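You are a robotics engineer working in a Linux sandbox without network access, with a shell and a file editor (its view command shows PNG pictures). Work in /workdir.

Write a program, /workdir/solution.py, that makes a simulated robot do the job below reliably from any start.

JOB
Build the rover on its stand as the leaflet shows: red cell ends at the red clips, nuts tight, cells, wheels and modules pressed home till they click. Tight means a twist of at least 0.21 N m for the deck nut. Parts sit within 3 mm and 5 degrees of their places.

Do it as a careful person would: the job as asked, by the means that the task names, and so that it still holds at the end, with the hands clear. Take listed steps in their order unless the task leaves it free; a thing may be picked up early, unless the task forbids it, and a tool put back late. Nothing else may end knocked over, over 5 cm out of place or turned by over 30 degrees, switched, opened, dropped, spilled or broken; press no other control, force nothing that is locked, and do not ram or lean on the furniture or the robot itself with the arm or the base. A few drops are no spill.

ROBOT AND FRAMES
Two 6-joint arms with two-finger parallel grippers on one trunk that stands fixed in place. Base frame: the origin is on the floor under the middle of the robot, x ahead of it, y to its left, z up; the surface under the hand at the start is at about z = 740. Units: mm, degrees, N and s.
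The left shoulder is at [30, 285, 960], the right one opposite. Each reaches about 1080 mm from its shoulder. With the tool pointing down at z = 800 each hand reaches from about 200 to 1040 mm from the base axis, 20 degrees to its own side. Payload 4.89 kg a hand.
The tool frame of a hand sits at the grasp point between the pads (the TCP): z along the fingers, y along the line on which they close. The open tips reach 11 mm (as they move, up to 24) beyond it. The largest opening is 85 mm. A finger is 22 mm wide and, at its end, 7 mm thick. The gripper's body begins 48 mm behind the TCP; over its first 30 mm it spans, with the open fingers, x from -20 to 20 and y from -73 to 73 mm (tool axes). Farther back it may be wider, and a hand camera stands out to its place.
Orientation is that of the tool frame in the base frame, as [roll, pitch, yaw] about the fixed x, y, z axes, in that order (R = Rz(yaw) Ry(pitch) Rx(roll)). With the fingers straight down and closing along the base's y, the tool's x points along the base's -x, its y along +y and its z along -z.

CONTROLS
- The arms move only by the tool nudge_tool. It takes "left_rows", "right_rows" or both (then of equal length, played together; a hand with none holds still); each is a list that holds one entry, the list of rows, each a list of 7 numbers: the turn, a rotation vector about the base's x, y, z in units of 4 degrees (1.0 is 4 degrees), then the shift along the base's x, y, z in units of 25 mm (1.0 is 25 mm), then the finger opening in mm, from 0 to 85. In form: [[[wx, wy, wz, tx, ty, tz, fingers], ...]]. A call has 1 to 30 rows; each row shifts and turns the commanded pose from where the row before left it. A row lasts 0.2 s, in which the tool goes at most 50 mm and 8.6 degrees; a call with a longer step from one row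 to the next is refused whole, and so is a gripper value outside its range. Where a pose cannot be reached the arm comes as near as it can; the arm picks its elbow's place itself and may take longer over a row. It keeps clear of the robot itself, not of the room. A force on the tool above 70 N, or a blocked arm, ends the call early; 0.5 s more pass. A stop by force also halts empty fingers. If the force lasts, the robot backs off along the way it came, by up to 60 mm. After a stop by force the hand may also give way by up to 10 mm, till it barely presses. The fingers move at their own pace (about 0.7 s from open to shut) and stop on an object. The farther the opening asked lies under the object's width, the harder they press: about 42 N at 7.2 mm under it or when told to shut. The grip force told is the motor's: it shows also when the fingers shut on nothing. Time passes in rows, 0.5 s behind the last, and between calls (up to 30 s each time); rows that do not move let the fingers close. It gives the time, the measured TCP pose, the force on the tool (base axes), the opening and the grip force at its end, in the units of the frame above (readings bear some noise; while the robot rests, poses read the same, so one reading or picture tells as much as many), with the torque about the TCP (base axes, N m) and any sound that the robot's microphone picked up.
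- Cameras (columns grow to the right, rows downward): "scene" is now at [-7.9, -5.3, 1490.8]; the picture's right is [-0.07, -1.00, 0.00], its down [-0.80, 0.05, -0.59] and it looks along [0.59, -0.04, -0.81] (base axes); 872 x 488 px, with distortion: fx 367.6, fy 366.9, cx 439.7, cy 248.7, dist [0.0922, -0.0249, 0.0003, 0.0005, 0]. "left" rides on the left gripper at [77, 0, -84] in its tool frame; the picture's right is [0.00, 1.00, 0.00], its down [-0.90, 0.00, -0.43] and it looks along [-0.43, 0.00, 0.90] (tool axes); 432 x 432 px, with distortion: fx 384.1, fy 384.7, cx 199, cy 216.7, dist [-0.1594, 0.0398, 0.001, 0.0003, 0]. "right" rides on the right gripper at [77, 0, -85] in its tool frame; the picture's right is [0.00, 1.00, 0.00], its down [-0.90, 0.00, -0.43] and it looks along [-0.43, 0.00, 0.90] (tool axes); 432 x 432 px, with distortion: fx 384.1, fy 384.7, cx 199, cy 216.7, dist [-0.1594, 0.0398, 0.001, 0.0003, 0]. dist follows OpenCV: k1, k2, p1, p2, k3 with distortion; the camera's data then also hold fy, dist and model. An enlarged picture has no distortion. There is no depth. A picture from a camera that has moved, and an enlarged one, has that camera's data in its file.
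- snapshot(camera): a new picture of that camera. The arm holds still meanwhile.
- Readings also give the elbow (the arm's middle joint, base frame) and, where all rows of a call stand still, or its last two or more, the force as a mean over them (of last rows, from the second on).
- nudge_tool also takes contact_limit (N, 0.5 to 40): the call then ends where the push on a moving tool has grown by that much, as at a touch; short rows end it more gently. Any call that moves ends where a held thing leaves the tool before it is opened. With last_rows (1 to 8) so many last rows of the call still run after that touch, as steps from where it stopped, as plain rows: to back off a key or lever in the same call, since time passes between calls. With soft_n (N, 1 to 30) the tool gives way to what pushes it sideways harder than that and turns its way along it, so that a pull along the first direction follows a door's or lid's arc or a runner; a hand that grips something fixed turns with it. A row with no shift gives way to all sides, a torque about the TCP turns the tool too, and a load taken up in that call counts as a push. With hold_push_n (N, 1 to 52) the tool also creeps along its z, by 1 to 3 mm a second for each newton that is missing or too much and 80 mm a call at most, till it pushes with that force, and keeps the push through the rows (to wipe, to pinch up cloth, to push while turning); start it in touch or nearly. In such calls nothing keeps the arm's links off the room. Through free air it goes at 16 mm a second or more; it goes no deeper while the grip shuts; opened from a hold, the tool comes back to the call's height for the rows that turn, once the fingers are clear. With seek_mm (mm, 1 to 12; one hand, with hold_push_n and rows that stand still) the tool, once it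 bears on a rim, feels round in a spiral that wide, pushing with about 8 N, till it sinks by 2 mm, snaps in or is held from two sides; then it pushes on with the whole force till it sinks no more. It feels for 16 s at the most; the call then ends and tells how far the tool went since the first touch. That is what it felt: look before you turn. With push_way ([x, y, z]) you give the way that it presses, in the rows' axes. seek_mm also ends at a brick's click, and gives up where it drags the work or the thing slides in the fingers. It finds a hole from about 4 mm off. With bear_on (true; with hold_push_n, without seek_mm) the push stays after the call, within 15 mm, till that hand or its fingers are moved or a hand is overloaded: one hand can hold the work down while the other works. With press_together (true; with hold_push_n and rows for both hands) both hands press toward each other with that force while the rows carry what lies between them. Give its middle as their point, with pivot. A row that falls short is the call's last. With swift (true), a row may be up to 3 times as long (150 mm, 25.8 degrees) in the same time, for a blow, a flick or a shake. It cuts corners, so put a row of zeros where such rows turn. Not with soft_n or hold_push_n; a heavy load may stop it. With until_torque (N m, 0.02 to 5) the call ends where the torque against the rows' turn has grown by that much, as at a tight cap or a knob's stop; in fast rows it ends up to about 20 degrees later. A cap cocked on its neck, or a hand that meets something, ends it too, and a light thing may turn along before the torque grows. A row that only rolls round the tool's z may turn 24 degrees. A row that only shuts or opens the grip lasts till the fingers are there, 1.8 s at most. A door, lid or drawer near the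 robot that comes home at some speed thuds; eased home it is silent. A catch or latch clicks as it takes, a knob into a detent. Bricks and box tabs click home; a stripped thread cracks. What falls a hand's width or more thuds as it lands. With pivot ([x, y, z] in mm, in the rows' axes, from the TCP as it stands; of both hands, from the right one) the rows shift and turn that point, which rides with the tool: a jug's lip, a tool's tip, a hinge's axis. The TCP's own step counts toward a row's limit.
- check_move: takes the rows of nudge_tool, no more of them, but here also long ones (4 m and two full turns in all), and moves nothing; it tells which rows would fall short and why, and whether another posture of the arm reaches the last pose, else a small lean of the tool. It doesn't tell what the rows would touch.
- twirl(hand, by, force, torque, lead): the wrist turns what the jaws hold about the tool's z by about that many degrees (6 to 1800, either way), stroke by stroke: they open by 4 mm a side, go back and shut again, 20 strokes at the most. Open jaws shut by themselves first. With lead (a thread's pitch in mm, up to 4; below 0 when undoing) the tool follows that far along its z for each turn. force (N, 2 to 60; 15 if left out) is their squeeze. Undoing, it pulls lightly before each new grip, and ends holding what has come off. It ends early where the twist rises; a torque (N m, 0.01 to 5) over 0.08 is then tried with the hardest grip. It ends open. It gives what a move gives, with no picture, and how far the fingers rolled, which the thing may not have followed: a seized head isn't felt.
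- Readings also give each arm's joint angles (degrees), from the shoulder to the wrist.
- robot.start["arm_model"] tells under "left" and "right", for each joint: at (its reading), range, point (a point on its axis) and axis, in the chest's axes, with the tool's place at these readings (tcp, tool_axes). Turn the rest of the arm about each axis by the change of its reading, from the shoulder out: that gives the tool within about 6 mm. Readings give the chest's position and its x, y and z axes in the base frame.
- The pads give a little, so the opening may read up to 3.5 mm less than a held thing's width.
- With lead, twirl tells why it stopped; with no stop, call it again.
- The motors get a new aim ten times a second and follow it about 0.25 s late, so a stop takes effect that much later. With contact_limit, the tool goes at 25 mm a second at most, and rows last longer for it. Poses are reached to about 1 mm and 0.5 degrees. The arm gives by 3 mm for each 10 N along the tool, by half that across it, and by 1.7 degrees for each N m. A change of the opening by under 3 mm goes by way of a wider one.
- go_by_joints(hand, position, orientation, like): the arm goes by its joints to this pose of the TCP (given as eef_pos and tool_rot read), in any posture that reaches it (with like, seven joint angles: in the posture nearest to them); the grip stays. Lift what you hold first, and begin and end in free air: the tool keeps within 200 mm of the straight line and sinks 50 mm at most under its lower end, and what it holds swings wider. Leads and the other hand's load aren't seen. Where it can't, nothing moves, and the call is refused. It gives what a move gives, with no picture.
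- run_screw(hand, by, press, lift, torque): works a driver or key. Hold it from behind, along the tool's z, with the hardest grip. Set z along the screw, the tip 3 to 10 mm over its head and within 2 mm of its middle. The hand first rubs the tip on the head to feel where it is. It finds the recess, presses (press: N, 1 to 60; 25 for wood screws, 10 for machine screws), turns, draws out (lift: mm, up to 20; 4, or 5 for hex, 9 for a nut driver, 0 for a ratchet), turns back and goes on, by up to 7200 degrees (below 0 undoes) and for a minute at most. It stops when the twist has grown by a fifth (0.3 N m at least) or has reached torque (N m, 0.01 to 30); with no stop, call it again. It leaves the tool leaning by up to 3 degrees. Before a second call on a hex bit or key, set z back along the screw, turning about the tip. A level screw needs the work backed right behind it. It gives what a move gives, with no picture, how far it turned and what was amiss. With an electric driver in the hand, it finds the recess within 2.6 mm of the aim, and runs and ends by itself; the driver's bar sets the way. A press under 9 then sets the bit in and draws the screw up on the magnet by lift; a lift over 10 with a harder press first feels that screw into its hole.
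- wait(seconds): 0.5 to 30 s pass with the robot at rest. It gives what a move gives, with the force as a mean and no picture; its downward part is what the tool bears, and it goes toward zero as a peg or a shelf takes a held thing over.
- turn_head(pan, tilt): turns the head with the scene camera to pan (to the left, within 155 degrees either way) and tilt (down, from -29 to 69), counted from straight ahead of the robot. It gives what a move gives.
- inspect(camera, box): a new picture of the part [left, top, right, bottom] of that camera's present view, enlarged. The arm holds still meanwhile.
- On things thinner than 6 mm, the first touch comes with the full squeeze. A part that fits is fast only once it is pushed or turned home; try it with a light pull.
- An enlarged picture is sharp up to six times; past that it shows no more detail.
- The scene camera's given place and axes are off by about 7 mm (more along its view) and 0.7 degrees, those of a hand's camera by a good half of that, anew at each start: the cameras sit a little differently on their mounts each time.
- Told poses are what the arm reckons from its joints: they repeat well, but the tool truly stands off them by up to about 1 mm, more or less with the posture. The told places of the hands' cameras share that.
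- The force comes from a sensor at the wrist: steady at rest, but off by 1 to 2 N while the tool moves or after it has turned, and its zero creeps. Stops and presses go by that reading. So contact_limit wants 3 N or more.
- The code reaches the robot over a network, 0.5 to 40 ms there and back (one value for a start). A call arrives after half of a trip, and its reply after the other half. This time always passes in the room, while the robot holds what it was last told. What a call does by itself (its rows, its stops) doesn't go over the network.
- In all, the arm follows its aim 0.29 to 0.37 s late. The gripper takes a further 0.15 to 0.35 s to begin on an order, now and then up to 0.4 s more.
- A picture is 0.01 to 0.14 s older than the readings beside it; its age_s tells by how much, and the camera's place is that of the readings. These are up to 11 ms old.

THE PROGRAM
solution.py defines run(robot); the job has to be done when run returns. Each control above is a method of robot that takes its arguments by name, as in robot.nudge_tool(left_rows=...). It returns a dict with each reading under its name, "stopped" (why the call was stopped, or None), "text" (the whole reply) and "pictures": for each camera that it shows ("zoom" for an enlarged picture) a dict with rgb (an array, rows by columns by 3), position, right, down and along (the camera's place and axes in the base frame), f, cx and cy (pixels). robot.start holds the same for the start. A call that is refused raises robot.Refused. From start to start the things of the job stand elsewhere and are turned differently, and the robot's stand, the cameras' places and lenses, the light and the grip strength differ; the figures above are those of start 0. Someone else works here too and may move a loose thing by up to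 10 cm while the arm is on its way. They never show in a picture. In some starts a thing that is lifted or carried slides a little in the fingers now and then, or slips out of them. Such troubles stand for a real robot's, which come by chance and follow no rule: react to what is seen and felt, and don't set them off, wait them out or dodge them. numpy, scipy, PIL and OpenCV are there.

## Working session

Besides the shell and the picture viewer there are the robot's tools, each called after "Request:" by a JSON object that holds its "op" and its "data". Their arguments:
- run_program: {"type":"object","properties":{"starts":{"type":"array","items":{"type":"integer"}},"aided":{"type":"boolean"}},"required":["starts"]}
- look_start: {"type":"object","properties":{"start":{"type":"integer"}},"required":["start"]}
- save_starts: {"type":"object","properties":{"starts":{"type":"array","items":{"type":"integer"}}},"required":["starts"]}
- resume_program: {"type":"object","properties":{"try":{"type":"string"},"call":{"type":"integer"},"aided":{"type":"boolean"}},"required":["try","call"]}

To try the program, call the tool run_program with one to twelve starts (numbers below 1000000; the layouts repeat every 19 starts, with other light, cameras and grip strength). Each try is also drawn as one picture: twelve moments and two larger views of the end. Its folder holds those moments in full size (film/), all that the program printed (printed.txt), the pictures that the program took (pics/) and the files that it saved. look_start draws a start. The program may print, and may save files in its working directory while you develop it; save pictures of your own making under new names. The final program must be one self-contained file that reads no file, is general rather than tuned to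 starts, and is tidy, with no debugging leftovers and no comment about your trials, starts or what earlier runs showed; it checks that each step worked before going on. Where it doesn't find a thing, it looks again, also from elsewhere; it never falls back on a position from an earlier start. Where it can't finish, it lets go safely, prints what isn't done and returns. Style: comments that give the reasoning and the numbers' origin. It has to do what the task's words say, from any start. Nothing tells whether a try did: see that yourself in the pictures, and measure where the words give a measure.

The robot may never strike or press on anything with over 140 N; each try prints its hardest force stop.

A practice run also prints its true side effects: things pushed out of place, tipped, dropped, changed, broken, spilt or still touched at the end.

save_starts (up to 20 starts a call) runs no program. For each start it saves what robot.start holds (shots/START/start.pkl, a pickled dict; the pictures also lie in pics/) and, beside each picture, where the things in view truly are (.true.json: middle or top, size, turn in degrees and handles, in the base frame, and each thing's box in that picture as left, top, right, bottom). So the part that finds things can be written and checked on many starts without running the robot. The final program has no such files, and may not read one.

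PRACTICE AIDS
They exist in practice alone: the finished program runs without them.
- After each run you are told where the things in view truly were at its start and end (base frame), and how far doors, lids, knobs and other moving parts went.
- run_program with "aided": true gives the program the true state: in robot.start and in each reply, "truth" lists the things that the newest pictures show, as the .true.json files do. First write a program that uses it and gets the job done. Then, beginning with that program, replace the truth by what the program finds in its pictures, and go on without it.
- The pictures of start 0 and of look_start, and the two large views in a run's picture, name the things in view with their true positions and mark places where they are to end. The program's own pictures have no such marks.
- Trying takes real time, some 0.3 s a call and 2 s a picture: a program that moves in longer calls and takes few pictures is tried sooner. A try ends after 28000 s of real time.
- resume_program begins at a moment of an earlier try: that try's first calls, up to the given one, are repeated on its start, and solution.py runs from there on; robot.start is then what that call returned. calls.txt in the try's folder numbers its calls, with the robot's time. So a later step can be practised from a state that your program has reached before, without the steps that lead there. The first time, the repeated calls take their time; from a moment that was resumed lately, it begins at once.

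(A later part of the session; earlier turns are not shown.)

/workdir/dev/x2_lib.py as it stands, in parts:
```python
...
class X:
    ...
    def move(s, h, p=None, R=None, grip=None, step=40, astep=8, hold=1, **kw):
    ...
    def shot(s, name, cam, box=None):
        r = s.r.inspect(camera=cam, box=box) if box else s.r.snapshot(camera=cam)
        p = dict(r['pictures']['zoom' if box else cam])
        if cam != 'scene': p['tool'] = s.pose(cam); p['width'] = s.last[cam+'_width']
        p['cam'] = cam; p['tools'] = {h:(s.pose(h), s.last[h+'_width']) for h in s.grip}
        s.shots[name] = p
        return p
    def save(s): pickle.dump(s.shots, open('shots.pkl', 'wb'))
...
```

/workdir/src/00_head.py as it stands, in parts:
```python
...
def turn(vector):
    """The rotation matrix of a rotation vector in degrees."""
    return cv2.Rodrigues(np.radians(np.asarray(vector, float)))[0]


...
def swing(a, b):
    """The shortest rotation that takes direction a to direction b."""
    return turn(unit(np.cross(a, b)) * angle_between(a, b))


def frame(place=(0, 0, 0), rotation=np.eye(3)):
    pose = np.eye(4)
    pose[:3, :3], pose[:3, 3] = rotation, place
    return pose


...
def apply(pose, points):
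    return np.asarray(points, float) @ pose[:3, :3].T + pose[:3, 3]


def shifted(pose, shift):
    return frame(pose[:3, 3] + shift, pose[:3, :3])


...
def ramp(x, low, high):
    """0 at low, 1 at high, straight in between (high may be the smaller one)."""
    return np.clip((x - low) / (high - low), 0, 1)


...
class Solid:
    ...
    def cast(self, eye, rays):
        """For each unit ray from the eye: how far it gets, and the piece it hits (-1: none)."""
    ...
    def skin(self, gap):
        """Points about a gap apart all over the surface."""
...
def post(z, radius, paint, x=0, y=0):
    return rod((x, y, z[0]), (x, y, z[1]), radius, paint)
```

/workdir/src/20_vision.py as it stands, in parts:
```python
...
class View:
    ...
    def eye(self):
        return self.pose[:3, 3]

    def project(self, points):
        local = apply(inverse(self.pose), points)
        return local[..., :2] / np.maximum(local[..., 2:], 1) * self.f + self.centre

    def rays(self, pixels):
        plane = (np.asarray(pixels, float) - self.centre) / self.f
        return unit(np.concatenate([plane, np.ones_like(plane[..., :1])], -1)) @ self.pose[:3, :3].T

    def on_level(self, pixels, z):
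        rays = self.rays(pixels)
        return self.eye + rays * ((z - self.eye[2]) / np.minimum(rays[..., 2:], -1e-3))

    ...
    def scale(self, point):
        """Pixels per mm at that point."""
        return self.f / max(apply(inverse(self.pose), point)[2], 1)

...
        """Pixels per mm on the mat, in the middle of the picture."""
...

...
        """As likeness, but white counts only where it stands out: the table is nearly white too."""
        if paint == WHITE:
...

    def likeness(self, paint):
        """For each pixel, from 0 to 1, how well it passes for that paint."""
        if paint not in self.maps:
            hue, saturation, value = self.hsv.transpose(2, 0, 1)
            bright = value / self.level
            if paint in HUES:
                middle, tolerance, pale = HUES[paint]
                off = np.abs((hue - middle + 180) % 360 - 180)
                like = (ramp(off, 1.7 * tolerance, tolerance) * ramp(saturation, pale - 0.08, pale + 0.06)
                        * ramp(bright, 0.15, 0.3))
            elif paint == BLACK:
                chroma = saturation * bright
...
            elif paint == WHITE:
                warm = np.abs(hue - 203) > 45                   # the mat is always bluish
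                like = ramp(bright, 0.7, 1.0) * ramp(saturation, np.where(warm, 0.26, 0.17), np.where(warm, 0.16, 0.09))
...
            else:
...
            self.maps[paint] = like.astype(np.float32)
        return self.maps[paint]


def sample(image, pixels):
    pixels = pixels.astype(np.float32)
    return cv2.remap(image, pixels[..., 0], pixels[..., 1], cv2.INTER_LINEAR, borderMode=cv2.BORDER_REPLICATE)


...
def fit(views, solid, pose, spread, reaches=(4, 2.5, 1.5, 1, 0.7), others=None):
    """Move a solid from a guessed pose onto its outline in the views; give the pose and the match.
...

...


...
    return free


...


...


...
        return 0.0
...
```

```bash
cd /workdir && cat > src/10_models.py <<'EOF'


# ------------------------------------------------------------------------------------ the kit
# All sizes were measured on the kit itself.  The rover's frame has its origin on top of the
# chassis plate, midway between the studs, with x to the rear and y to the left.  A part's own
# frame has the rover's axes once it is fitted.

MAT_Z, TABLE_Z = -31, -41
PLATE_HEIGHT = 740 - TABLE_Z        # first guess, from the table's height; a touch settles it
STUD_X, CELL_X, POCKET_Y = 66, 22, 32
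STUD_TOP, DECK_Z, DECK_TOP = 44, 20, 26


def chassis_model():
    model = (box((-84, 95), 55, (-5, 0), BLUE) + box((-115, -84), 39.5, (-5, 0), BLUE)
             + box((-108.2, -102.2), 12, (0, 6.3), BLACK))
    for a, b in itertools.product((-1, 1), (-1, 1)):
        if a > 0:                                       # the nose's slanted sides
            model += box(17, (0, -b * 13), (-5, 0), BLUE).at(frame((-99.3, b * 47.4, 0), turn(EZ * b * 26)))
        model += box((a * CELL_X - 8.8, a * CELL_X + 8.8), (b * 33.4, b * 37), (0, 12.5), RED if b < 0 else BLACK)
        pocket = box(10.4, (-21.2, -18.4), (0, 7), BLUE) + box(10.4, (18.4, 21.2), (0, 7), BLUE)
        for c in (-1, 1):
            model += box((a * CELL_X + c * 9.6, a * CELL_X + c * 12.4), (b * 20.1, b * 25.9), (0, 8.5), BLACK)
            pocket += box((c * 10.4, c * 13.2), 21.2, (0, 7.5), BLUE)
        model += pocket.at(frame((a * STUD_X, b * POCKET_Y, 0)))
    for x in (-STUD_X, STUD_X):
        model += post((0, 20.5), 4, BLUE, x) + post((20.5, STUD_TOP - 1), 4, WHITE, x)
    return model


CHASSIS = chassis_model()
STAND = (box((-121, 101), 30, (MAT_Z, -5), WOOD) + box(20, 61.5, (MAT_Z, -5), WOOD)
         + box((-121, -115.5), 30, (-5, -1), WOOD) + box((95.5, 101), 30, (-5, -1), WOOD)
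         + box(20, (55.5, 61.5), (-5, -1), WOOD) + box(20, (-61.5, -55.5), (-5, -1), WOOD))
# The table, the mat, and the wooden strips on which the cells and the deck are laid out.
MAT = box((-200, 160), 430, (TABLE_Z, MAT_Z), NOTHING)
FLOOR = (box(900, 1200, (TABLE_Z - 30, TABLE_Z), NOTHING) + MAT
         + sum(box((x - 1.5, x + 1.5), (160, 200), (MAT_Z, MAT_Z + 3), WOOD) for x in (41, 59, 96, 114))
         + sum(box((68, 132), (y - 4, y + 4), (MAT_Z, MAT_Z + 8), WOOD) for y in (-235, -305)))
# The leaflet is an A3 board that leans back; its frame's origin is the middle of its foot.
LEAFLET = box((0, 5), 211, (0, 300), WHITE)
LEAFLET_LEAN, LEAFLET_COLUMNS, LEAFLET_ROWS = 30, (-202, -101, 0, 101, 202), (5, 95, 184.5, 272.5)


def spins(axis, count):
    return [frame(rotation=turn(axis * 360 * k / count)) for k in range(count)]


def both_ends(z, radius, paint):
    return post((z - 0.02, z), radius, paint) + post((-z, 0.02 - z), radius, paint)


class Kind:
    """One kind of part.

    key is the paint that gives it away.  ups are its axes that may point up as it lies, the
    usual one first.  axis is the one it is round about, if any, and twins are the turns that
    leave it unchanged.  Each grip is (point, closing direction, width, how far the fingertips
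    may reach past the point).
    """

    def __init__(self, name, count, solid, key, ups, grips, axis=None, twins=(np.eye(4),)):
        self.name, self.count, self.solid, self.key = name, count, solid, key
        self.ups, self.grips, self.axis, self.twins = ups, grips, axis, twins
        self.skin = solid.skin(3)
        self.middle = (self.skin.min(0) + self.skin.max(0)) / 2
        self.radius = np.linalg.norm(self.skin - self.middle, axis=1).max()

    def resting(self, up, yaw, spot):
        """The pose with that axis up, its middle over the spot and its lowest point level with it."""
        rotation = turn(EZ * yaw) @ (swing(up, EZ) if up[2] > -1 else turn(EX * 180))
        middle = rotation @ self.middle
        return frame(spot - np.array([middle[0], middle[1], (self.skin @ rotation[2]).min()]), rotation)


FLIPS = spins(EX, 2)
SPACER = Kind('spacer', 2, post((-9.95, 9.95), 8, WHITE) + both_ends(10, 4.4, HOLE), WHITE, (EZ, EX),
              [((0, 0, 5), EY, 16, (4, 6)), ((0, 0, 0), EY, 16, (5, 8))], EZ,
              [s @ f for f in FLIPS for s in spins(EZ, 24)])
NUT = Kind('nut', 2, post((-6.9, 6.9), 13.8, METAL) + both_ends(6.95, 13.8, WHITE) + both_ends(7, 4.35, HOLE),
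           WHITE, (EZ, EX), [((0, 0, 3), EY, 28, (3, 6))], EZ, [s @ f for f in FLIPS for s in spins(EZ, 24)])
WHEEL = Kind('wheel', 4, post((-7, 7), 27.7, BLACK) + post((-7.9, 7.9), 24, BLACK)
             + both_ends(7.95, 20.3, WHITE) + both_ends(8, 3.2, HOLE), BLACK, (EZ, EX),
             [((0, 0, 2), EY, 56, (2, 4, 7))], EZ, [s @ f for f in FLIPS for s in spins(EZ, 24)])
CELL = Kind('cell', 2, rod((0, -20, 0), (0, 32, 0), 9, GREEN) + rod((0, -32, 0), (0, -20, 0), 9, RED),
            GREEN, (EZ,), [((0, 0, 0), EX, 18, (6,)), ((0, 15, 0), EX, 18, (6,)), ((0, -15, 0), EX, 18, (6,)),
                           ((0, 0, 0), EY, 65, (6,))], EY, spins(EY, 24))
MOTOR = Kind('motor', 4, box(9.8, (-2.6, 17.9), 9.8, YELLOW) + box(9.5, (-18, -2.6), 9.5, METAL)
             + rod((0, 17.9, 0), (0, 38.5, 0), 2.9, METAL), YELLOW, (EZ, EY),
             [((0, 1, 5), EX, 20, (4.5,)), ((0, 1, 0), EX, 20, (7,))], twins=spins(EY, 4))
LINE = Kind('line sensor', 1, box(7.5, 28, (0, 10.7), RED)
            + sum(box((-8.4, -3), (y - 3, y + 3), (2.5, 11.4), BLACK) for y in (-20, 0, 20)),
            RED, (EZ, EX, -EX, -EZ), [((0, 0, 6), EY, 56, (4,)), ((0, 0, 6), EX, 15.5, (4,)),
                                      ((0, 16, 6), EX, 15.5, (4,)), ((0, -16, 6), EX, 15.5, (4,))])
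DECK = Kind('deck', 1, box(103, 27, (0, 5.6), ORANGE) + box((-97, -91), 9, (5.6, 12.2), BLACK)
            + box(16, 2.9, (5.6, 12.2), BLACK) + post((5.6, 12.2), 4, BLACK, 94)
            + sum(post((5.6, 5.65), 4.5, HOLE, x) for x in (-STUD_X, STUD_X)), ORANGE, (EZ,),
            [((0, 0, 3), EY, 54, (8, 5, 2))])
BOARD = Kind('controller', 1, box(27.8, 21.8, (11, 13.5), GREEN) + box(21, 13, (0, 11), BLACK)
             + box(24, (16.2, 21.8), (13.5, 21), BLACK) + box(24, (-21.8, -16.2), (13.5, 21), BLACK)
             + box((-4, 12), 8, (13.5, 16), BLACK) + box((17.2, 28), 6.9, (13.5, 20), METAL)
             + box((17.2, 28), 6.9, (20, 20.05), WHITE) + post((13.5, 17.5), 3.5, RED, -17.8),
             GREEN, (EZ, -EZ, EY, -EY), [((0, 0, 15), EY, 44, (8, 5)), ((0, 0, 13), EX, 56, (6,))])
SONAR = Kind('sonar', 1, box((1, 5), 22.8, (11.5, 33.8), TEAL) + box(7.3, 15.9, (0, 10.7), BLACK)
             + sum(rod((-7.8, y, 23), (1, y, 23), 7.8, METAL) + rod((-7.85, y, 23), (-7.8, y, 23), 6.7, BLACK)
                   for y in (-13, 13)),
             TEAL, (EZ, -EX, EX), [((3, 0, 23), EY, 46, (8, 2)), ((-1.4, 0, 23), EX, 13, (6,))])
BEACON = Kind('beacon', 1, post((0, 7.4), 7.8, BLACK) + post((7.4, 22), 8, PURPLE) + post((22, 24.3), 7.2, PURPLE)
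              + post((24.3, 25.6), 5, PURPLE), PURPLE, (EZ, EX), [((0, 0, 14), EY, 16, (8, 4))], EZ, spins(EZ, 24))
# Parts with a telling colour come first: once found, they can't be taken for a plain one.
KINDS = (DECK, MOTOR, CELL, BOARD, LINE, SONAR, BEACON, WHEEL, NUT, SPACER)


def fingertip(width):
    """How far the tips reach past the TCP: they swing on 57.5 mm links, 11 mm when wide open."""
    return np.sqrt(57.5 ** 2 - (width / 2 - 5.7) ** 2) - 33.2


def hand_model(width):
    """The gripper with its camera and wrist, in the tool's frame; the first two pieces are the pads."""
    half, tip = width / 2, fingertip(width)

    def link(a, b, across):
        a, b = np.array([0, *a]), np.array([0, *b])
        return box(across, 6, np.linalg.norm(b - a) / 2 + 3, HAND).at(frame((a + b) / 2, swing(EZ, b - a)))

    pad = box(11, (half, half + 7.5), (tip - 37.5, tip), HAND)
    finger = (box(8.5, (half + 7.5, half + 13), (tip - 40, tip - 6), HAND)
              + link((half + 8, tip - 42), (half + 25, tip - 51), 14)
              + link((half + 25, tip - 51), (64 + width / 20, -72 - width / 7), 14)
              + link((half + 7, tip - 45), (13, -77), 19.5))
    mirror = frame(rotation=turn(EZ * 180))
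    return (pad + pad.at(mirror) + finger + finger.at(mirror) + box(18, 22, (-92, -50), HAND)
            + box(20, 42, (-92, -68), HAND) + post((-140, -88), 38, HAND) + post((-290, -140), 45, HAND)
            + box((30, 98), 17, (-125, -79), HAND) + box((-56, -30), 19, (-127, -78), HAND))
EOF
python3 - <<'EOF'
import re
s=open('/workdir/src/20_vision.py').read()
s=s.replace("""                like = ramp(bright, 0.95, 0.6) * np.maximum(ramp(chroma, 0.2, 0.1), ramp(bright, 0.5, 0.3))
""","""                like = ramp(bright, 0.95, 0.6) * np.maximum(ramp(chroma, 0.2, 0.1), ramp(bright, 0.65, 0.4))
""")
s=s.replace("""            else:
                like = np.full_like(hue, 0.6)
""","""            elif paint == HOLE:                                 # darker than what lies within 5 mm
                size = 2 * int(5 * self.fineness()) + 1
                like = ramp(value / np.maximum(cv2.dilate(value, np.ones((size, size))), 0.01), 0.9, 0.65)
            elif paint == NOTHING:                              # stands out from the mat or the table
                shrink = 0.3 / self.fineness()
                small = cv2.resize(np.uint8(255 * value.clip(0, 1)), None, None, shrink, shrink, cv2.INTER_AREA)
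                ground = cv2.resize(cv2.medianBlur(small, 19), tuple(map(int, self.size))) / 255
                like = ramp(np.abs(value / np.maximum(ground, 0.05) - 1), 0.04, 0.14)
            else:
                like = np.full_like(hue, 0.5)
""")
s=s.replace("""    def likeness(self, paint):""","""    def fineness(self):
        \"\"\"Pixels per mm on the mat, in the middle of the picture.\"\"\"
        return max(0.5, self.scale(self.on_level(self.size / 2, PLATE_HEIGHT + MAT_Z)))

    def evidence(self, paint):
        \"\"\"As likeness, but white counts only where it stands out: the table is nearly white too.\"\"\"
        if paint == WHITE:
            return self.likeness(WHITE) * (0.25 + 0.75 * self.likeness(NOTHING))
        return self.likeness(paint)

    def likeness(self, paint):""")
s+='''

def patch(view, point, radius, fineness):
    """A square grid of pixels round a point, with so many to the mm."""
    count = int(radius * fineness)
    steps = np.arange(-count, count + 1) * view.scale(point) / fineness
    return view.project(point) + np.stack(np.meshgrid(steps, steps), -1)


def in_sight(view, pixels, distance, others):
    """Which of these pixels are in the picture, with nothing known nearer than that distance."""
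    free = view.inside(pixels)
    for solid in (others, view.hands):
        if solid is not None and len(solid):
            depth = solid.cast(view.eye, view.rays(pixels).reshape(-1, 3))[0].reshape(free.shape)
            free &= depth > distance
    return free


def drawn(view, solid, pixels):
    """The paint and the distance of the solid in each of these pixels."""
    depth, piece = solid.cast(view.eye, view.rays(pixels).reshape(-1, 3))
    return np.where(piece < 0, NOTHING, solid.paints[piece]).reshape(pixels.shape[:2]), depth.reshape(pixels.shape[:2])


def rim(paints, width):
    """A band of that many pixels round what is drawn, one pixel off it."""
    inside = np.uint8(paints != NOTHING)
    return cv2.dilate(inside, np.ones((2 * width + 3,) * 2)) > cv2.dilate(inside, np.ones((3, 3)))


def colour_match(view, kind, pose, others):
    """From 0 to 1: each paint is where it should be, and the key paint ends where the part does."""
    middle = apply(pose, kind.middle)
    pixels = patch(view, middle, kind.radius + 5, min(1.5, 60 / kind.radius))
    paints, depth = drawn(view, kind.solid.at(pose), pixels)
    free = in_sight(view, pixels, np.where(paints == NOTHING, np.linalg.norm(middle - view.eye), depth - 1), others)
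    sums = np.array([(sample(view.evidence(p), pixels)[(paints == p) & free].sum(), ((paints == p) & free).sum())
                     for p in np.unique(kind.solid.paints) if p != METAL])
    if sums[:, 1].sum() < 0.15 * (paints != NOTHING).sum():
        return 0.0
    shares = np.sqrt(sums[:, 1])                        # small paints count for more than their area
    found = (sums[:, 0] / np.maximum(sums[:, 1], 1)) @ shares / shares.sum()
    beyond = sample(view.evidence(kind.key), pixels)[rim(paints, 3) & free]
    return float(found * (1 - (0.4 if kind.key == BLACK else 0.8) * beyond.sum() / (len(beyond) + 1)))


def guesses(view, kind, spot, slack, others):
    """Resting poses within slack of a spot on the floor that suit the colours best, best first."""
    fineness = min(0.9, 32 / kind.radius)
    point = spot + EZ * min(kind.radius, 12)
    wide, narrow = (patch(view, point, kind.radius + 7 + extra, fineness) for extra in (slack, 0))
    free = in_sight(view, wide, np.linalg.norm(point - view.eye) + 10, others)
    blur = 0.3 * view.scale(point) / fineness
    seen = {p: sample(cv2.GaussianBlur(view.evidence(p), (0, 0), blur), wide) * free
            for p in np.unique(kind.solid.paints) if p != METAL}
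    found = []
    for up in kind.ups:
        is_round = kind.axis is not None and abs(up @ kind.axis) > 0.5
        best = []
        for yaw in [0] if is_round else np.arange(0, 360, 5 if kind.radius > 60 else 15):
            pose = kind.resting(up, yaw, spot)
            paints = drawn(view, kind.solid.at(pose), narrow)[0]
            score = -cv2.matchTemplate(seen[kind.key], np.float32(rim(paints, 2)), cv2.TM_CCORR) * 0.5
            for p, like in seen.items():
                score += cv2.matchTemplate(np.float32(2 * like - 0.8 * free), np.float32(paints == p), cv2.TM_CCORR)
            _, top, _, (column, row) = cv2.minMaxLoc(score)
            there = view.on_level(wide[row + len(narrow) // 2, column + len(narrow) // 2], point[2])
            best.append((top, yaw, shifted(pose, there - point)))
        first = max(best, key=lambda b: b[0])
        # A part that is nearly alike from both ends needs the opposite heading tried as well.
        back = [b for b in best if abs((b[1] - first[1]) % 360 - 180) < 40]
        found += [first] + ([max(back, key=lambda b: b[0])] if back and kind is not SPACER else [])
    found.sort(key=lambda b: -b[0])
    return [pose for top, _, pose in found[:4] if top > max(0, 0.6 * found[0][0])]


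def resting_spread(pose, kind, tilt, lift, sideways=6, yaw=10):
    """The spread for fit of a part that lies on something: tilt and lift say how firmly."""
    own = np.zeros((6, 6))
    own[:3, :3] = own[3:, 3:] = pose[:3, :3]
    stiffness = own / np.array([tilt, tilt, yaw, sideways, sideways, lift])[:, None]
    return stiffness if kind.axis is None else np.vstack([stiffness, np.r_[kind.axis, 0, 0, 0]])


def settle(views, kind, pose, others, spread, reaches=(4, 2.5, 1.5, 1, 0.7)):
    """Fit a part in the views; give its pose and a score that is about 0.3 to 0.7 if it is there."""
    pose, edges = fit(views, kind.solid, pose, spread, reaches, others)
    colours = [c for c in (colour_match(view, kind, pose, others) for view in views) if c > 0]
    return pose, edges * float(np.mean(colours or [0]))


def blobs(view, kind, others, count):
    """The pixels round which there is most of the kind's key paint, not counting known things."""
    shrink = 0.4 / view.fineness()
    like = cv2.resize(view.evidence(kind.key), None, None, shrink, shrink, cv2.INTER_AREA)
    pixels = (np.stack(np.meshgrid(*map(np.arange, like.shape[::-1])), -1) + 0.5) / shrink - 0.5
    some = like > 0.2
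    like[some] *= in_sight(view, pixels[some][None], 1e6, others)[0] if some.any() else 0
    size = 0.4 * min(0.5 * kind.radius, 22)
    peaks = cv2.GaussianBlur(like, (0, 0), size) - 0.8 * cv2.GaussianBlur(like, (0, 0), 3 * size)
    top = (peaks == cv2.dilate(peaks, np.ones((2 * int(size) + 3,) * 2))) & (peaks > 0.025)
    return pixels[top][np.argsort(-peaks[top])[:count]]
'''
open('/workdir/src/20_vision.py','w').write(s)
EOF
cat > dev/e4.py <<'EOF'
def run(robot):
    x = X(robot)
    x.move('left', [350,620,1050]); x.move('right', [350,-620,1050])
    c = robot.start['pictures']['scene']
    hsv = cv2.cvtColor(c['rgb'], cv2.COLOR_RGB2HSV); m = ((abs(hsv[...,0].astype(int)-109)<7)&(hsv[...,1]>130)).astype(np.uint8)
    n,l,st,ce = cv2.connectedComponentsWithStats(m); k = 1+st[1:,4].argmax()
    u = cv2.undistortPoints(ce[k][None,None], np.array([[c['f'],0,c['cx']],[0,c['fy'],c['cy']],[0,0,1]]), c['dist'])[0,0]
    d = c['along']+u[0]*c['right']+u[1]*c['down']; C = c['position']+d*(781-c['position'][2])/d[2]
    def tile(name, xr, yr, z=(740,790)):
        P = np.array([[C[0]+a,C[1]+b,zz] for a in xr for b in yr for zz in z])
        A = np.array([c['right'],c['down'],c['along']]); q=(P-c['position'])@A.T; q=q[:,:2]/q[:,2:]; r2=(q*q).sum(1)[:,None]
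        px = q*(1+c['dist'][0]*r2+c['dist'][1]*r2*r2)*c['f']+[c['cx'],c['cy']]
        lo=np.maximum(px.min(0),0); hi=np.minimum(px.max(0),[872,488])
        x.shot(name,'scene',[int(v) for v in (*lo,*hi)])
    tile('L',(-290,200),(-40,540)); tile('R',(-290,200),(-540,40)); tile('M',(-150,400),(-250,250),(740,900))
    x.shots['C']=C
    x.save()
EOF
cat dev/x2_lib.py dev/e4.py > solution.py
```

```text
(no output)
```

Request:
{"op": "run_program", "data": {"starts": [0,3,9,10,11,12,14,17]}}

```text
start 0: the program ran to its end; ended at 7 s after 5 calls; force stops 0; side effects: none; picture: runs/007_start0/film.png
truly, at the start (base frame, mm): gear motor middle [450.0, 163.0, 760.0], turned 89.0 degrees; gear motor middle [450.0, -162.0, 760.0], turned 91.0 degrees; gear motor middle [505.0, 163.0, 760.0], turned 89.0 degrees; gear motor middle [505.0, -162.0, 760.0], turned 91.0 degrees; deck spacer middle [553.0, -158.0, 760.0], turned 129.0 degrees; deck spacer middle [630.0, 114.0, 760.0], turned 135.0 degrees; top deck middle [698.0, -166.0, 762.0], turned -174.0 degrees; rover wheel middle [434.0, 243.0, 758.0], turned -90.0 degrees; rover wheel middle [470.0, -275.0, 758.0], turned -90.0 degrees; rover wheel middle [470.0, 365.0, 758.0], turned -90.0 degrees; rover wheel middle [470.0, -365.0, 758.0], turned -90.0 degrees; battery cell middle [718.0, 120.0, 759.0], turned -101.0 degrees; deck nut middle [606.0, -126.0, 757.0], turned 123.0 degrees; battery cell middle [634.0, 180.0, 759.0], turned -90.0 degrees; deck nut middle [537.0, -247.0, 757.0], turned -2.0 degrees; controller board middle [665.0, 280.0, 760.0], turned -90.0 degrees
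truly, at the end (base frame, mm): gear motor middle [450.0, 163.0, 760.0], turned 89.0 degrees; gear motor middle [450.0, -162.0, 760.0], turned 91.0 degrees; gear motor middle [505.0, 163.0, 760.0], turned 89.0 degrees; gear motor middle [505.0, -162.0, 760.0], turned 91.0 degrees; deck spacer middle [553.0, -158.0, 760.0], turned 129.0 degrees; deck spacer middle [630.0, 114.0, 760.0], turned 135.0 degrees; top deck middle [698.0, -166.0, 762.0], turned -174.0 degrees; rover wheel middle [434.0, 243.0, 758.0], turned -90.0 degrees; rover wheel middle [470.0, -275.0, 758.0], turned -90.0 degrees; rover wheel middle [470.0, 365.0, 758.0], turned -90.0 degrees; rover wheel middle [470.0, -365.0, 758.0], turned -90.0 degrees; battery cell middle [718.0, 120.0, 759.0], turned -101.0 degrees; deck nut middle [606.0, -126.0, 757.0], turned 123.0 degrees; battery cell middle [634.0, 180.0, 759.0], turned -90.0 degrees; deck nut middle [537.0, -247.0, 757.0], turned -2.0 degrees; controller board middle [665.0, 280.0, 760.0], turned -90.0 degrees

start 3: the program ran to its end; ended at 7 s after 5 calls; force stops 0; side effects: none; picture: runs/007_start3/film.png
truly, at the start (base frame, mm): gear motor middle [500.0, 113.0, 760.0], turned 89.0 degrees; gear motor middle [500.0, -213.0, 760.0], turned 91.0 degrees; gear motor middle [555.0, 113.0, 760.0], turned 89.0 degrees; gear motor middle [555.0, -213.0, 760.0], turned 91.0 degrees; deck spacer middle [591.0, 63.0, 760.0], turned 149.0 degrees; deck spacer middle [594.0, -115.0, 760.0], turned 115.0 degrees; top deck middle [735.0, -320.0, 765.0], turned 0.0 degrees; rover wheel middle [520.0, 225.0, 758.0], turned -90.0 degrees; rover wheel middle [520.0, -325.0, 758.0], turned -90.0 degrees; rover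 wheel middle [520.0, 315.0, 758.0], turned -90.0 degrees; rover wheel middle [520.0, -415.0, 758.0], turned -90.0 degrees; battery cell middle [740.0, 90.0, 759.0], turned -139.0 degrees; deck nut middle [655.0, -180.0, 757.0], turned -179.0 degrees; battery cell middle [679.0, 33.0, 759.0], turned -87.0 degrees; deck nut middle [604.0, -254.0, 757.0], turned 180.0 degrees; controller board middle [715.0, 230.0, 760.0], turned -90.0 degrees
truly, at the end (base frame, mm): gear motor middle [500.0, 113.0, 760.0], turned 89.0 degrees; gear motor middle [500.0, -213.0, 760.0], turned 91.0 degrees; gear motor middle [555.0, 113.0, 760.0], turned 89.0 degrees; gear motor middle [555.0, -213.0, 760.0], turned 91.0 degrees; deck spacer middle [591.0, 63.0, 760.0], turned 149.0 degrees; deck spacer middle [594.0, -115.0, 760.0], turned 115.0 degrees; top deck middle [735.0, -320.0, 765.0], turned 0.0 degrees; rover wheel middle [520.0, 225.0, 758.0], turned -90.0 degrees; rover wheel middle [520.0, -325.0, 758.0], turned -90.0 degrees; rover wheel middle [520.0, 315.0, 758.0], turned -90.0 degrees; rover wheel middle [520.0, -415.0, 758.0], turned -90.0 degrees; battery cell middle [740.0, 90.0, 759.0], turned -139.0 degrees; deck nut middle [655.0, -180.0, 757.0], turned -179.0 degrees; battery cell middle [679.0, 33.0, 759.0], turned -87.0 degrees; deck nut middle [604.0, -254.0, 757.0], turned 180.0 degrees; controller board middle [715.0, 230.0, 760.0], turned -90.0 degrees

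start 9: the program ran to its end; ended at 7 s after 5 calls; force stops 0; side effects: none; picture: runs/007_start9/film.png
truly, at the start (base frame, mm): gear motor middle [400.0, 112.0, 760.0], turned 90.0 degrees; gear motor middle [400.0, -213.0, 760.0], turned 90.0 degrees; gear motor middle [455.0, 112.0, 760.0], turned 90.0 degrees; gear motor middle [455.0, -213.0, 760.0], turned 90.0 degrees; deck spacer middle [338.0, 158.0, 760.0], turned 167.0 degrees; deck spacer middle [385.0, -95.0, 760.0], turned -102.0 degrees; top deck middle [635.0, -320.0, 765.0], turned 0.0 degrees; rover wheel middle [455.0, 196.0, 758.0], turned 25.0 degrees; rover wheel middle [331.0, -287.0, 757.0], turned 89.0 degrees; rover wheel middle [420.0, 315.0, 758.0], turned -90.0 degrees; rover wheel middle [420.0, -415.0, 758.0], turned -90.0 degrees; battery cell middle [703.0, 134.0, 753.0], turned -90.0 degrees; deck nut middle [539.0, -155.0, 757.0], turned 167.0 degrees; battery cell middle [577.0, 37.0, 759.0], turned 81.0 degrees; deck nut middle [501.0, -237.0, 757.0], turned 43.0 degrees; controller board middle [594.0, 170.0, 760.0], turned -114.0 degrees
truly, at the end (base frame, mm): gear motor middle [400.0, 112.0, 760.0], turned 90.0 degrees; gear motor middle [400.0, -213.0, 760.0], turned 90.0 degrees; gear motor middle [455.0, 112.0, 760.0], turned 90.0 degrees; gear motor middle [455.0, -213.0, 760.0], turned 90.0 degrees; deck spacer middle [338.0, 158.0, 760.0], turned 167.0 degrees; deck spacer middle [385.0, -95.0, 760.0], turned -102.0 degrees; top deck middle [635.0, -320.0, 765.0], turned 0.0 degrees; rover wheel middle [455.0, 196.0, 758.0], turned 25.0 degrees; rover wheel middle [331.0, -287.0, 757.0], turned 89.0 degrees; rover wheel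 middle [420.0, 315.0, 758.0], turned -90.0 degrees; rover wheel middle [420.0, -415.0, 758.0], turned -90.0 degrees; battery cell middle [703.0, 134.0, 753.0], turned -90.0 degrees; deck nut middle [539.0, -155.0, 757.0], turned 167.0 degrees; battery cell middle [577.0, 37.0, 759.0], turned 81.0 degrees; deck nut middle [501.0, -237.0, 757.0], turned 43.0 degrees; controller board middle [594.0, 170.0, 760.0], turned -114.0 degrees

start 10: the program ran to its end; ended at 6 s after 5 calls; force stops 0; side effects: none; picture: runs/007_start10/film.png
truly, at the start (base frame, mm): gear motor middle [350.0, 113.0, 760.0], turned 90.0 degrees; gear motor middle [350.0, -213.0, 760.0], turned 90.0 degrees; gear motor middle [405.0, 113.0, 760.0], turned 90.0 degrees; gear motor middle [405.0, -213.0, 760.0], turned 90.0 degrees; deck spacer middle [293.0, -35.0, 760.0], turned 142.0 degrees; deck spacer middle [457.0, 38.0, 760.0], turned 43.0 degrees; top deck middle [585.0, -320.0, 765.0], turned 0.0 degrees; rover wheel middle [408.0, 199.0, 758.0], turned 91.0 degrees; rover wheel middle [370.0, -325.0, 758.0], turned -90.0 degrees; rover wheel middle [370.0, 315.0, 758.0], turned -90.0 degrees; rover wheel middle [370.0, -415.0, 758.0], turned -90.0 degrees; battery cell middle [589.0, 130.0, 759.0], turned -90.0 degrees; deck nut middle [476.0, -161.0, 757.0], turned -177.0 degrees; battery cell middle [559.0, 50.0, 759.0], turned 166.0 degrees; deck nut middle [507.0, -257.0, 757.0], turned -69.0 degrees; controller board middle [296.0, 186.0, 760.0], turned -174.0 degrees
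truly, at the end (base frame, mm): gear motor middle [350.0, 113.0, 760.0], turned 90.0 degrees; gear motor middle [350.0, -213.0, 760.0], turned 90.0 degrees; gear motor middle [405.0, 113.0, 760.0], turned 90.0 degrees; gear motor middle [405.0, -213.0, 760.0], turned 90.0 degrees; deck spacer middle [293.0, -35.0, 760.0], turned 142.0 degrees; deck spacer middle [457.0, 38.0, 760.0], turned 43.0 degrees; top deck middle [585.0, -320.0, 765.0], turned 0.0 degrees; rover wheel middle [408.0, 199.0, 758.0], turned 91.0 degrees; rover wheel middle [370.0, -325.0, 758.0], turned -90.0 degrees; rover wheel middle [370.0, 315.0, 758.0], turned -90.0 degrees; rover wheel middle [370.0, -415.0, 758.0], turned -90.0 degrees; battery cell middle [589.0, 130.0, 759.0], turned -90.0 degrees; deck nut middle [476.0, -161.0, 757.0], turned -177.0 degrees; battery cell middle [559.0, 50.0, 759.0], turned 166.0 degrees; deck nut middle [507.0, -257.0, 757.0], turned -69.0 degrees; controller board middle [296.0, 186.0, 760.0], turned -174.0 degrees

start 11: the program ran to its end; ended at 6 s after 5 calls; force stops 0; side effects: none; picture: runs/007_start11/film.png
truly, at the start (base frame, mm): gear motor middle [500.0, 213.0, 760.0], turned 89.0 degrees; gear motor middle [500.0, -113.0, 760.0], turned 91.0 degrees; gear motor middle [555.0, 213.0, 760.0], turned 89.0 degrees; gear motor middle [555.0, -113.0, 760.0], turned 91.0 degrees; deck spacer middle [744.0, 2.0, 760.0], turned 42.0 degrees; deck spacer middle [663.0, 163.0, 760.0], turned -35.0 degrees; top deck middle [735.0, -220.0, 765.0], turned 0.0 degrees; rover wheel middle [520.0, 325.0, 758.0], turned -90.0 degrees; rover wheel middle [520.0, -225.0, 758.0], turned -90.0 degrees; rover wheel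 middle [520.0, 415.0, 758.0], turned -90.0 degrees; rover wheel middle [571.0, -419.0, 748.0], turned -10.0 degrees; battery cell middle [739.0, 230.0, 759.0], turned -90.0 degrees; deck nut middle [668.0, -188.0, 757.0], turned -72.0 degrees; battery cell middle [714.0, 124.0, 759.0], turned 174.0 degrees; deck nut middle [600.0, -205.0, 757.0], turned -66.0 degrees; controller board middle [715.0, 330.0, 760.0], turned -90.0 degrees
truly, at the end (base frame, mm): gear motor middle [500.0, 213.0, 760.0], turned 89.0 degrees; gear motor middle [500.0, -113.0, 760.0], turned 91.0 degrees; gear motor middle [555.0, 213.0, 760.0], turned 89.0 degrees; gear motor middle [555.0, -113.0, 760.0], turned 91.0 degrees; deck spacer middle [744.0, 2.0, 760.0], turned 42.0 degrees; deck spacer middle [663.0, 163.0, 760.0], turned -35.0 degrees; top deck middle [735.0, -220.0, 765.0], turned 0.0 degrees; rover wheel middle [520.0, 325.0, 758.0], turned -90.0 degrees; rover wheel middle [520.0, -225.0, 758.0], turned -90.0 degrees; rover wheel middle [520.0, 415.0, 758.0], turned -90.0 degrees; rover wheel middle [571.0, -419.0, 748.0], turned -10.0 degrees; battery cell middle [739.0, 230.0, 759.0], turned -90.0 degrees; deck nut middle [668.0, -188.0, 757.0], turned -72.0 degrees; battery cell middle [714.0, 124.0, 759.0], turned 174.0 degrees; deck nut middle [600.0, -205.0, 757.0], turned -66.0 degrees; controller board middle [715.0, 330.0, 760.0], turned -90.0 degrees

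start 12: the program ran to its end; ended at 7 s after 5 calls; force stops 0; side effects: none; picture: runs/007_start12/film.png
truly, at the start (base frame, mm): gear motor middle [450.0, 113.0, 760.0], turned 89.0 degrees; gear motor middle [450.0, -212.0, 760.0], turned 91.0 degrees; gear motor middle [505.0, 113.0, 760.0], turned 89.0 degrees; gear motor middle [505.0, -212.0, 760.0], turned 91.0 degrees; deck spacer middle [357.0, 50.0, 750.0], turned 131.0 degrees; deck spacer middle [680.0, 102.0, 760.0], turned -64.0 degrees; top deck middle [685.0, -320.0, 765.0], turned 0.0 degrees; rover wheel middle [501.0, 196.0, 758.0], turned 154.0 degrees; rover wheel middle [451.0, -290.0, 758.0], turned -1.0 degrees; rover wheel middle [470.0, 315.0, 758.0], turned -90.0 degrees; rover wheel middle [470.0, -415.0, 758.0], turned -90.0 degrees; battery cell middle [694.0, 34.0, 759.0], turned -24.0 degrees; deck nut middle [618.0, -148.0, 757.0], turned -81.0 degrees; battery cell middle [634.0, 130.0, 759.0], turned -90.0 degrees; deck nut middle [602.0, -265.0, 757.0], turned 86.0 degrees; controller board middle [709.0, 163.0, 760.0], turned 81.0 degrees
truly, at the end (base frame, mm): gear motor middle [450.0, 113.0, 760.0], turned 89.0 degrees; gear motor middle [450.0, -212.0, 760.0], turned 91.0 degrees; gear motor middle [505.0, 113.0, 760.0], turned 89.0 degrees; gear motor middle [505.0, -212.0, 760.0], turned 91.0 degrees; deck spacer middle [357.0, 50.0, 750.0], turned 131.0 degrees; deck spacer middle [680.0, 102.0, 760.0], turned -64.0 degrees; top deck middle [685.0, -320.0, 765.0], turned 0.0 degrees; rover wheel middle [501.0, 196.0, 758.0], turned 154.0 degrees; rover wheel middle [451.0, -290.0, 758.0], turned -1.0 degrees; rover wheel middle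 [470.0, 315.0, 758.0], turned -90.0 degrees; rover wheel middle [470.0, -415.0, 758.0], turned -90.0 degrees; battery cell middle [694.0, 34.0, 759.0], turned -24.0 degrees; deck nut middle [618.0, -148.0, 757.0], turned -81.0 degrees; battery cell middle [634.0, 130.0, 759.0], turned -90.0 degrees; deck nut middle [602.0, -265.0, 757.0], turned 86.0 degrees; controller board middle [709.0, 163.0, 760.0], turned 81.0 degrees

start 14: the program ran to its end; ended at 7 s after 5 calls; force stops 0; side effects: none; picture: runs/007_start14/film.png
truly, at the start (base frame, mm): gear motor middle [400.0, 163.0, 760.0], turned 89.0 degrees; gear motor middle [400.0, -163.0, 760.0], turned 91.0 degrees; gear motor middle [455.0, 163.0, 760.0], turned 89.0 degrees; gear motor middle [455.0, -163.0, 760.0], turned 91.0 degrees; deck spacer middle [316.0, 289.0, 747.0], turned 84.0 degrees; deck spacer middle [670.0, 254.0, 760.0], turned 127.0 degrees; top deck middle [635.0, -270.0, 765.0], turned 0.0 degrees; rover wheel middle [420.0, 275.0, 758.0], turned -90.0 degrees; rover wheel middle [420.0, -275.0, 758.0], turned -90.0 degrees; rover wheel middle [420.0, 365.0, 758.0], turned -90.0 degrees; rover wheel middle [450.0, -466.0, 748.0], turned 178.0 degrees; battery cell middle [639.0, 180.0, 759.0], turned -90.0 degrees; deck nut middle [496.0, -133.0, 757.0], turned -8.0 degrees; battery cell middle [576.0, 129.0, 759.0], turned 180.0 degrees; deck nut middle [535.0, -210.0, 757.0], turned -90.0 degrees; controller board middle [615.0, 280.0, 760.0], turned -90.0 degrees
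truly, at the end (base frame, mm): gear motor middle [400.0, 163.0, 760.0], turned 89.0 degrees; gear motor middle [400.0, -163.0, 760.0], turned 91.0 degrees; gear motor middle [455.0, 163.0, 760.0], turned 89.0 degrees; gear motor middle [455.0, -163.0, 760.0], turned 91.0 degrees; deck spacer middle [316.0, 289.0, 747.0], turned 84.0 degrees; deck spacer middle [670.0, 254.0, 760.0], turned 127.0 degrees; top deck middle [635.0, -270.0, 765.0], turned 0.0 degrees; rover wheel middle [420.0, 275.0, 758.0], turned -90.0 degrees; rover wheel middle [420.0, -275.0, 758.0], turned -90.0 degrees; rover wheel middle [420.0, 365.0, 758.0], turned -90.0 degrees; rover wheel middle [450.0, -466.0, 748.0], turned 178.0 degrees; battery cell middle [639.0, 180.0, 759.0], turned -90.0 degrees; deck nut middle [496.0, -133.0, 757.0], turned -8.0 degrees; battery cell middle [576.0, 129.0, 759.0], turned 180.0 degrees; deck nut middle [535.0, -210.0, 757.0], turned -90.0 degrees; controller board middle [615.0, 280.0, 760.0], turned -90.0 degrees

start 17: the program ran to its end; ended at 7 s after 5 calls; force stops 0; side effects: none; picture: runs/007_start17/film.png
truly, at the start (base frame, mm): gear motor middle [400.0, 212.0, 760.0], turned 90.0 degrees; gear motor middle [400.0, -113.0, 760.0], turned 90.0 degrees; gear motor middle [455.0, 212.0, 760.0], turned 90.0 degrees; gear motor middle [455.0, -113.0, 760.0], turned 90.0 degrees; deck spacer middle [679.0, -46.0, 760.0], turned 154.0 degrees; deck spacer middle [316.0, 428.0, 747.0], turned -93.0 degrees; top deck middle [635.0, -220.0, 765.0], turned 0.0 degrees; rover wheel middle [420.0, 325.0, 758.0], turned -90.0 degrees; rover wheel middle [420.0, -225.0, 758.0], turned -90.0 degrees; rover wheel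 middle [420.0, 415.0, 758.0], turned -90.0 degrees; rover wheel middle [420.0, -315.0, 758.0], turned -90.0 degrees; battery cell middle [616.0, 139.0, 759.0], turned 30.0 degrees; deck nut middle [566.0, -35.0, 757.0], turned -49.0 degrees; battery cell middle [604.0, 263.0, 759.0], turned 127.0 degrees; deck nut middle [491.0, -172.0, 757.0], turned -26.0 degrees; controller board middle [497.0, 294.0, 760.0], turned 102.0 degrees
truly, at the end (base frame, mm): gear motor middle [400.0, 212.0, 760.0], turned 90.0 degrees; gear motor middle [400.0, -113.0, 760.0], turned 90.0 degrees; gear motor middle [455.0, 212.0, 760.0], turned 90.0 degrees; gear motor middle [455.0, -113.0, 760.0], turned 90.0 degrees; deck spacer middle [679.0, -46.0, 760.0], turned 154.0 degrees; top deck middle [635.0, -220.0, 765.0], turned 0.0 degrees; rover wheel middle [420.0, 325.0, 758.0], turned -90.0 degrees; rover wheel middle [420.0, -225.0, 758.0], turned -90.0 degrees; rover wheel middle [420.0, 415.0, 758.0], turned -90.0 degrees; rover wheel middle [420.0, -315.0, 758.0], turned -90.0 degrees; battery cell middle [616.0, 139.0, 759.0], turned 30.0 degrees; deck nut middle [566.0, -35.0, 757.0], turned -49.0 degrees; battery cell middle [604.0, 263.0, 759.0], turned 127.0 degrees; deck nut middle [491.0, -172.0, 757.0], turned -26.0 degrees; controller board middle [497.0, 294.0, 760.0], turned 102.0 degrees; sonar sensor middle [299.0, 114.0, 748.0], turned -94.0 degrees
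```

```bash
cd /workdir; ls runs
```

```text
002_start1
003_start1
004_start1
005_start8
006_start8
007_start0
007_start10
007_start11
007_start12
007_start14
007_start17
007_start3
007_start9
```

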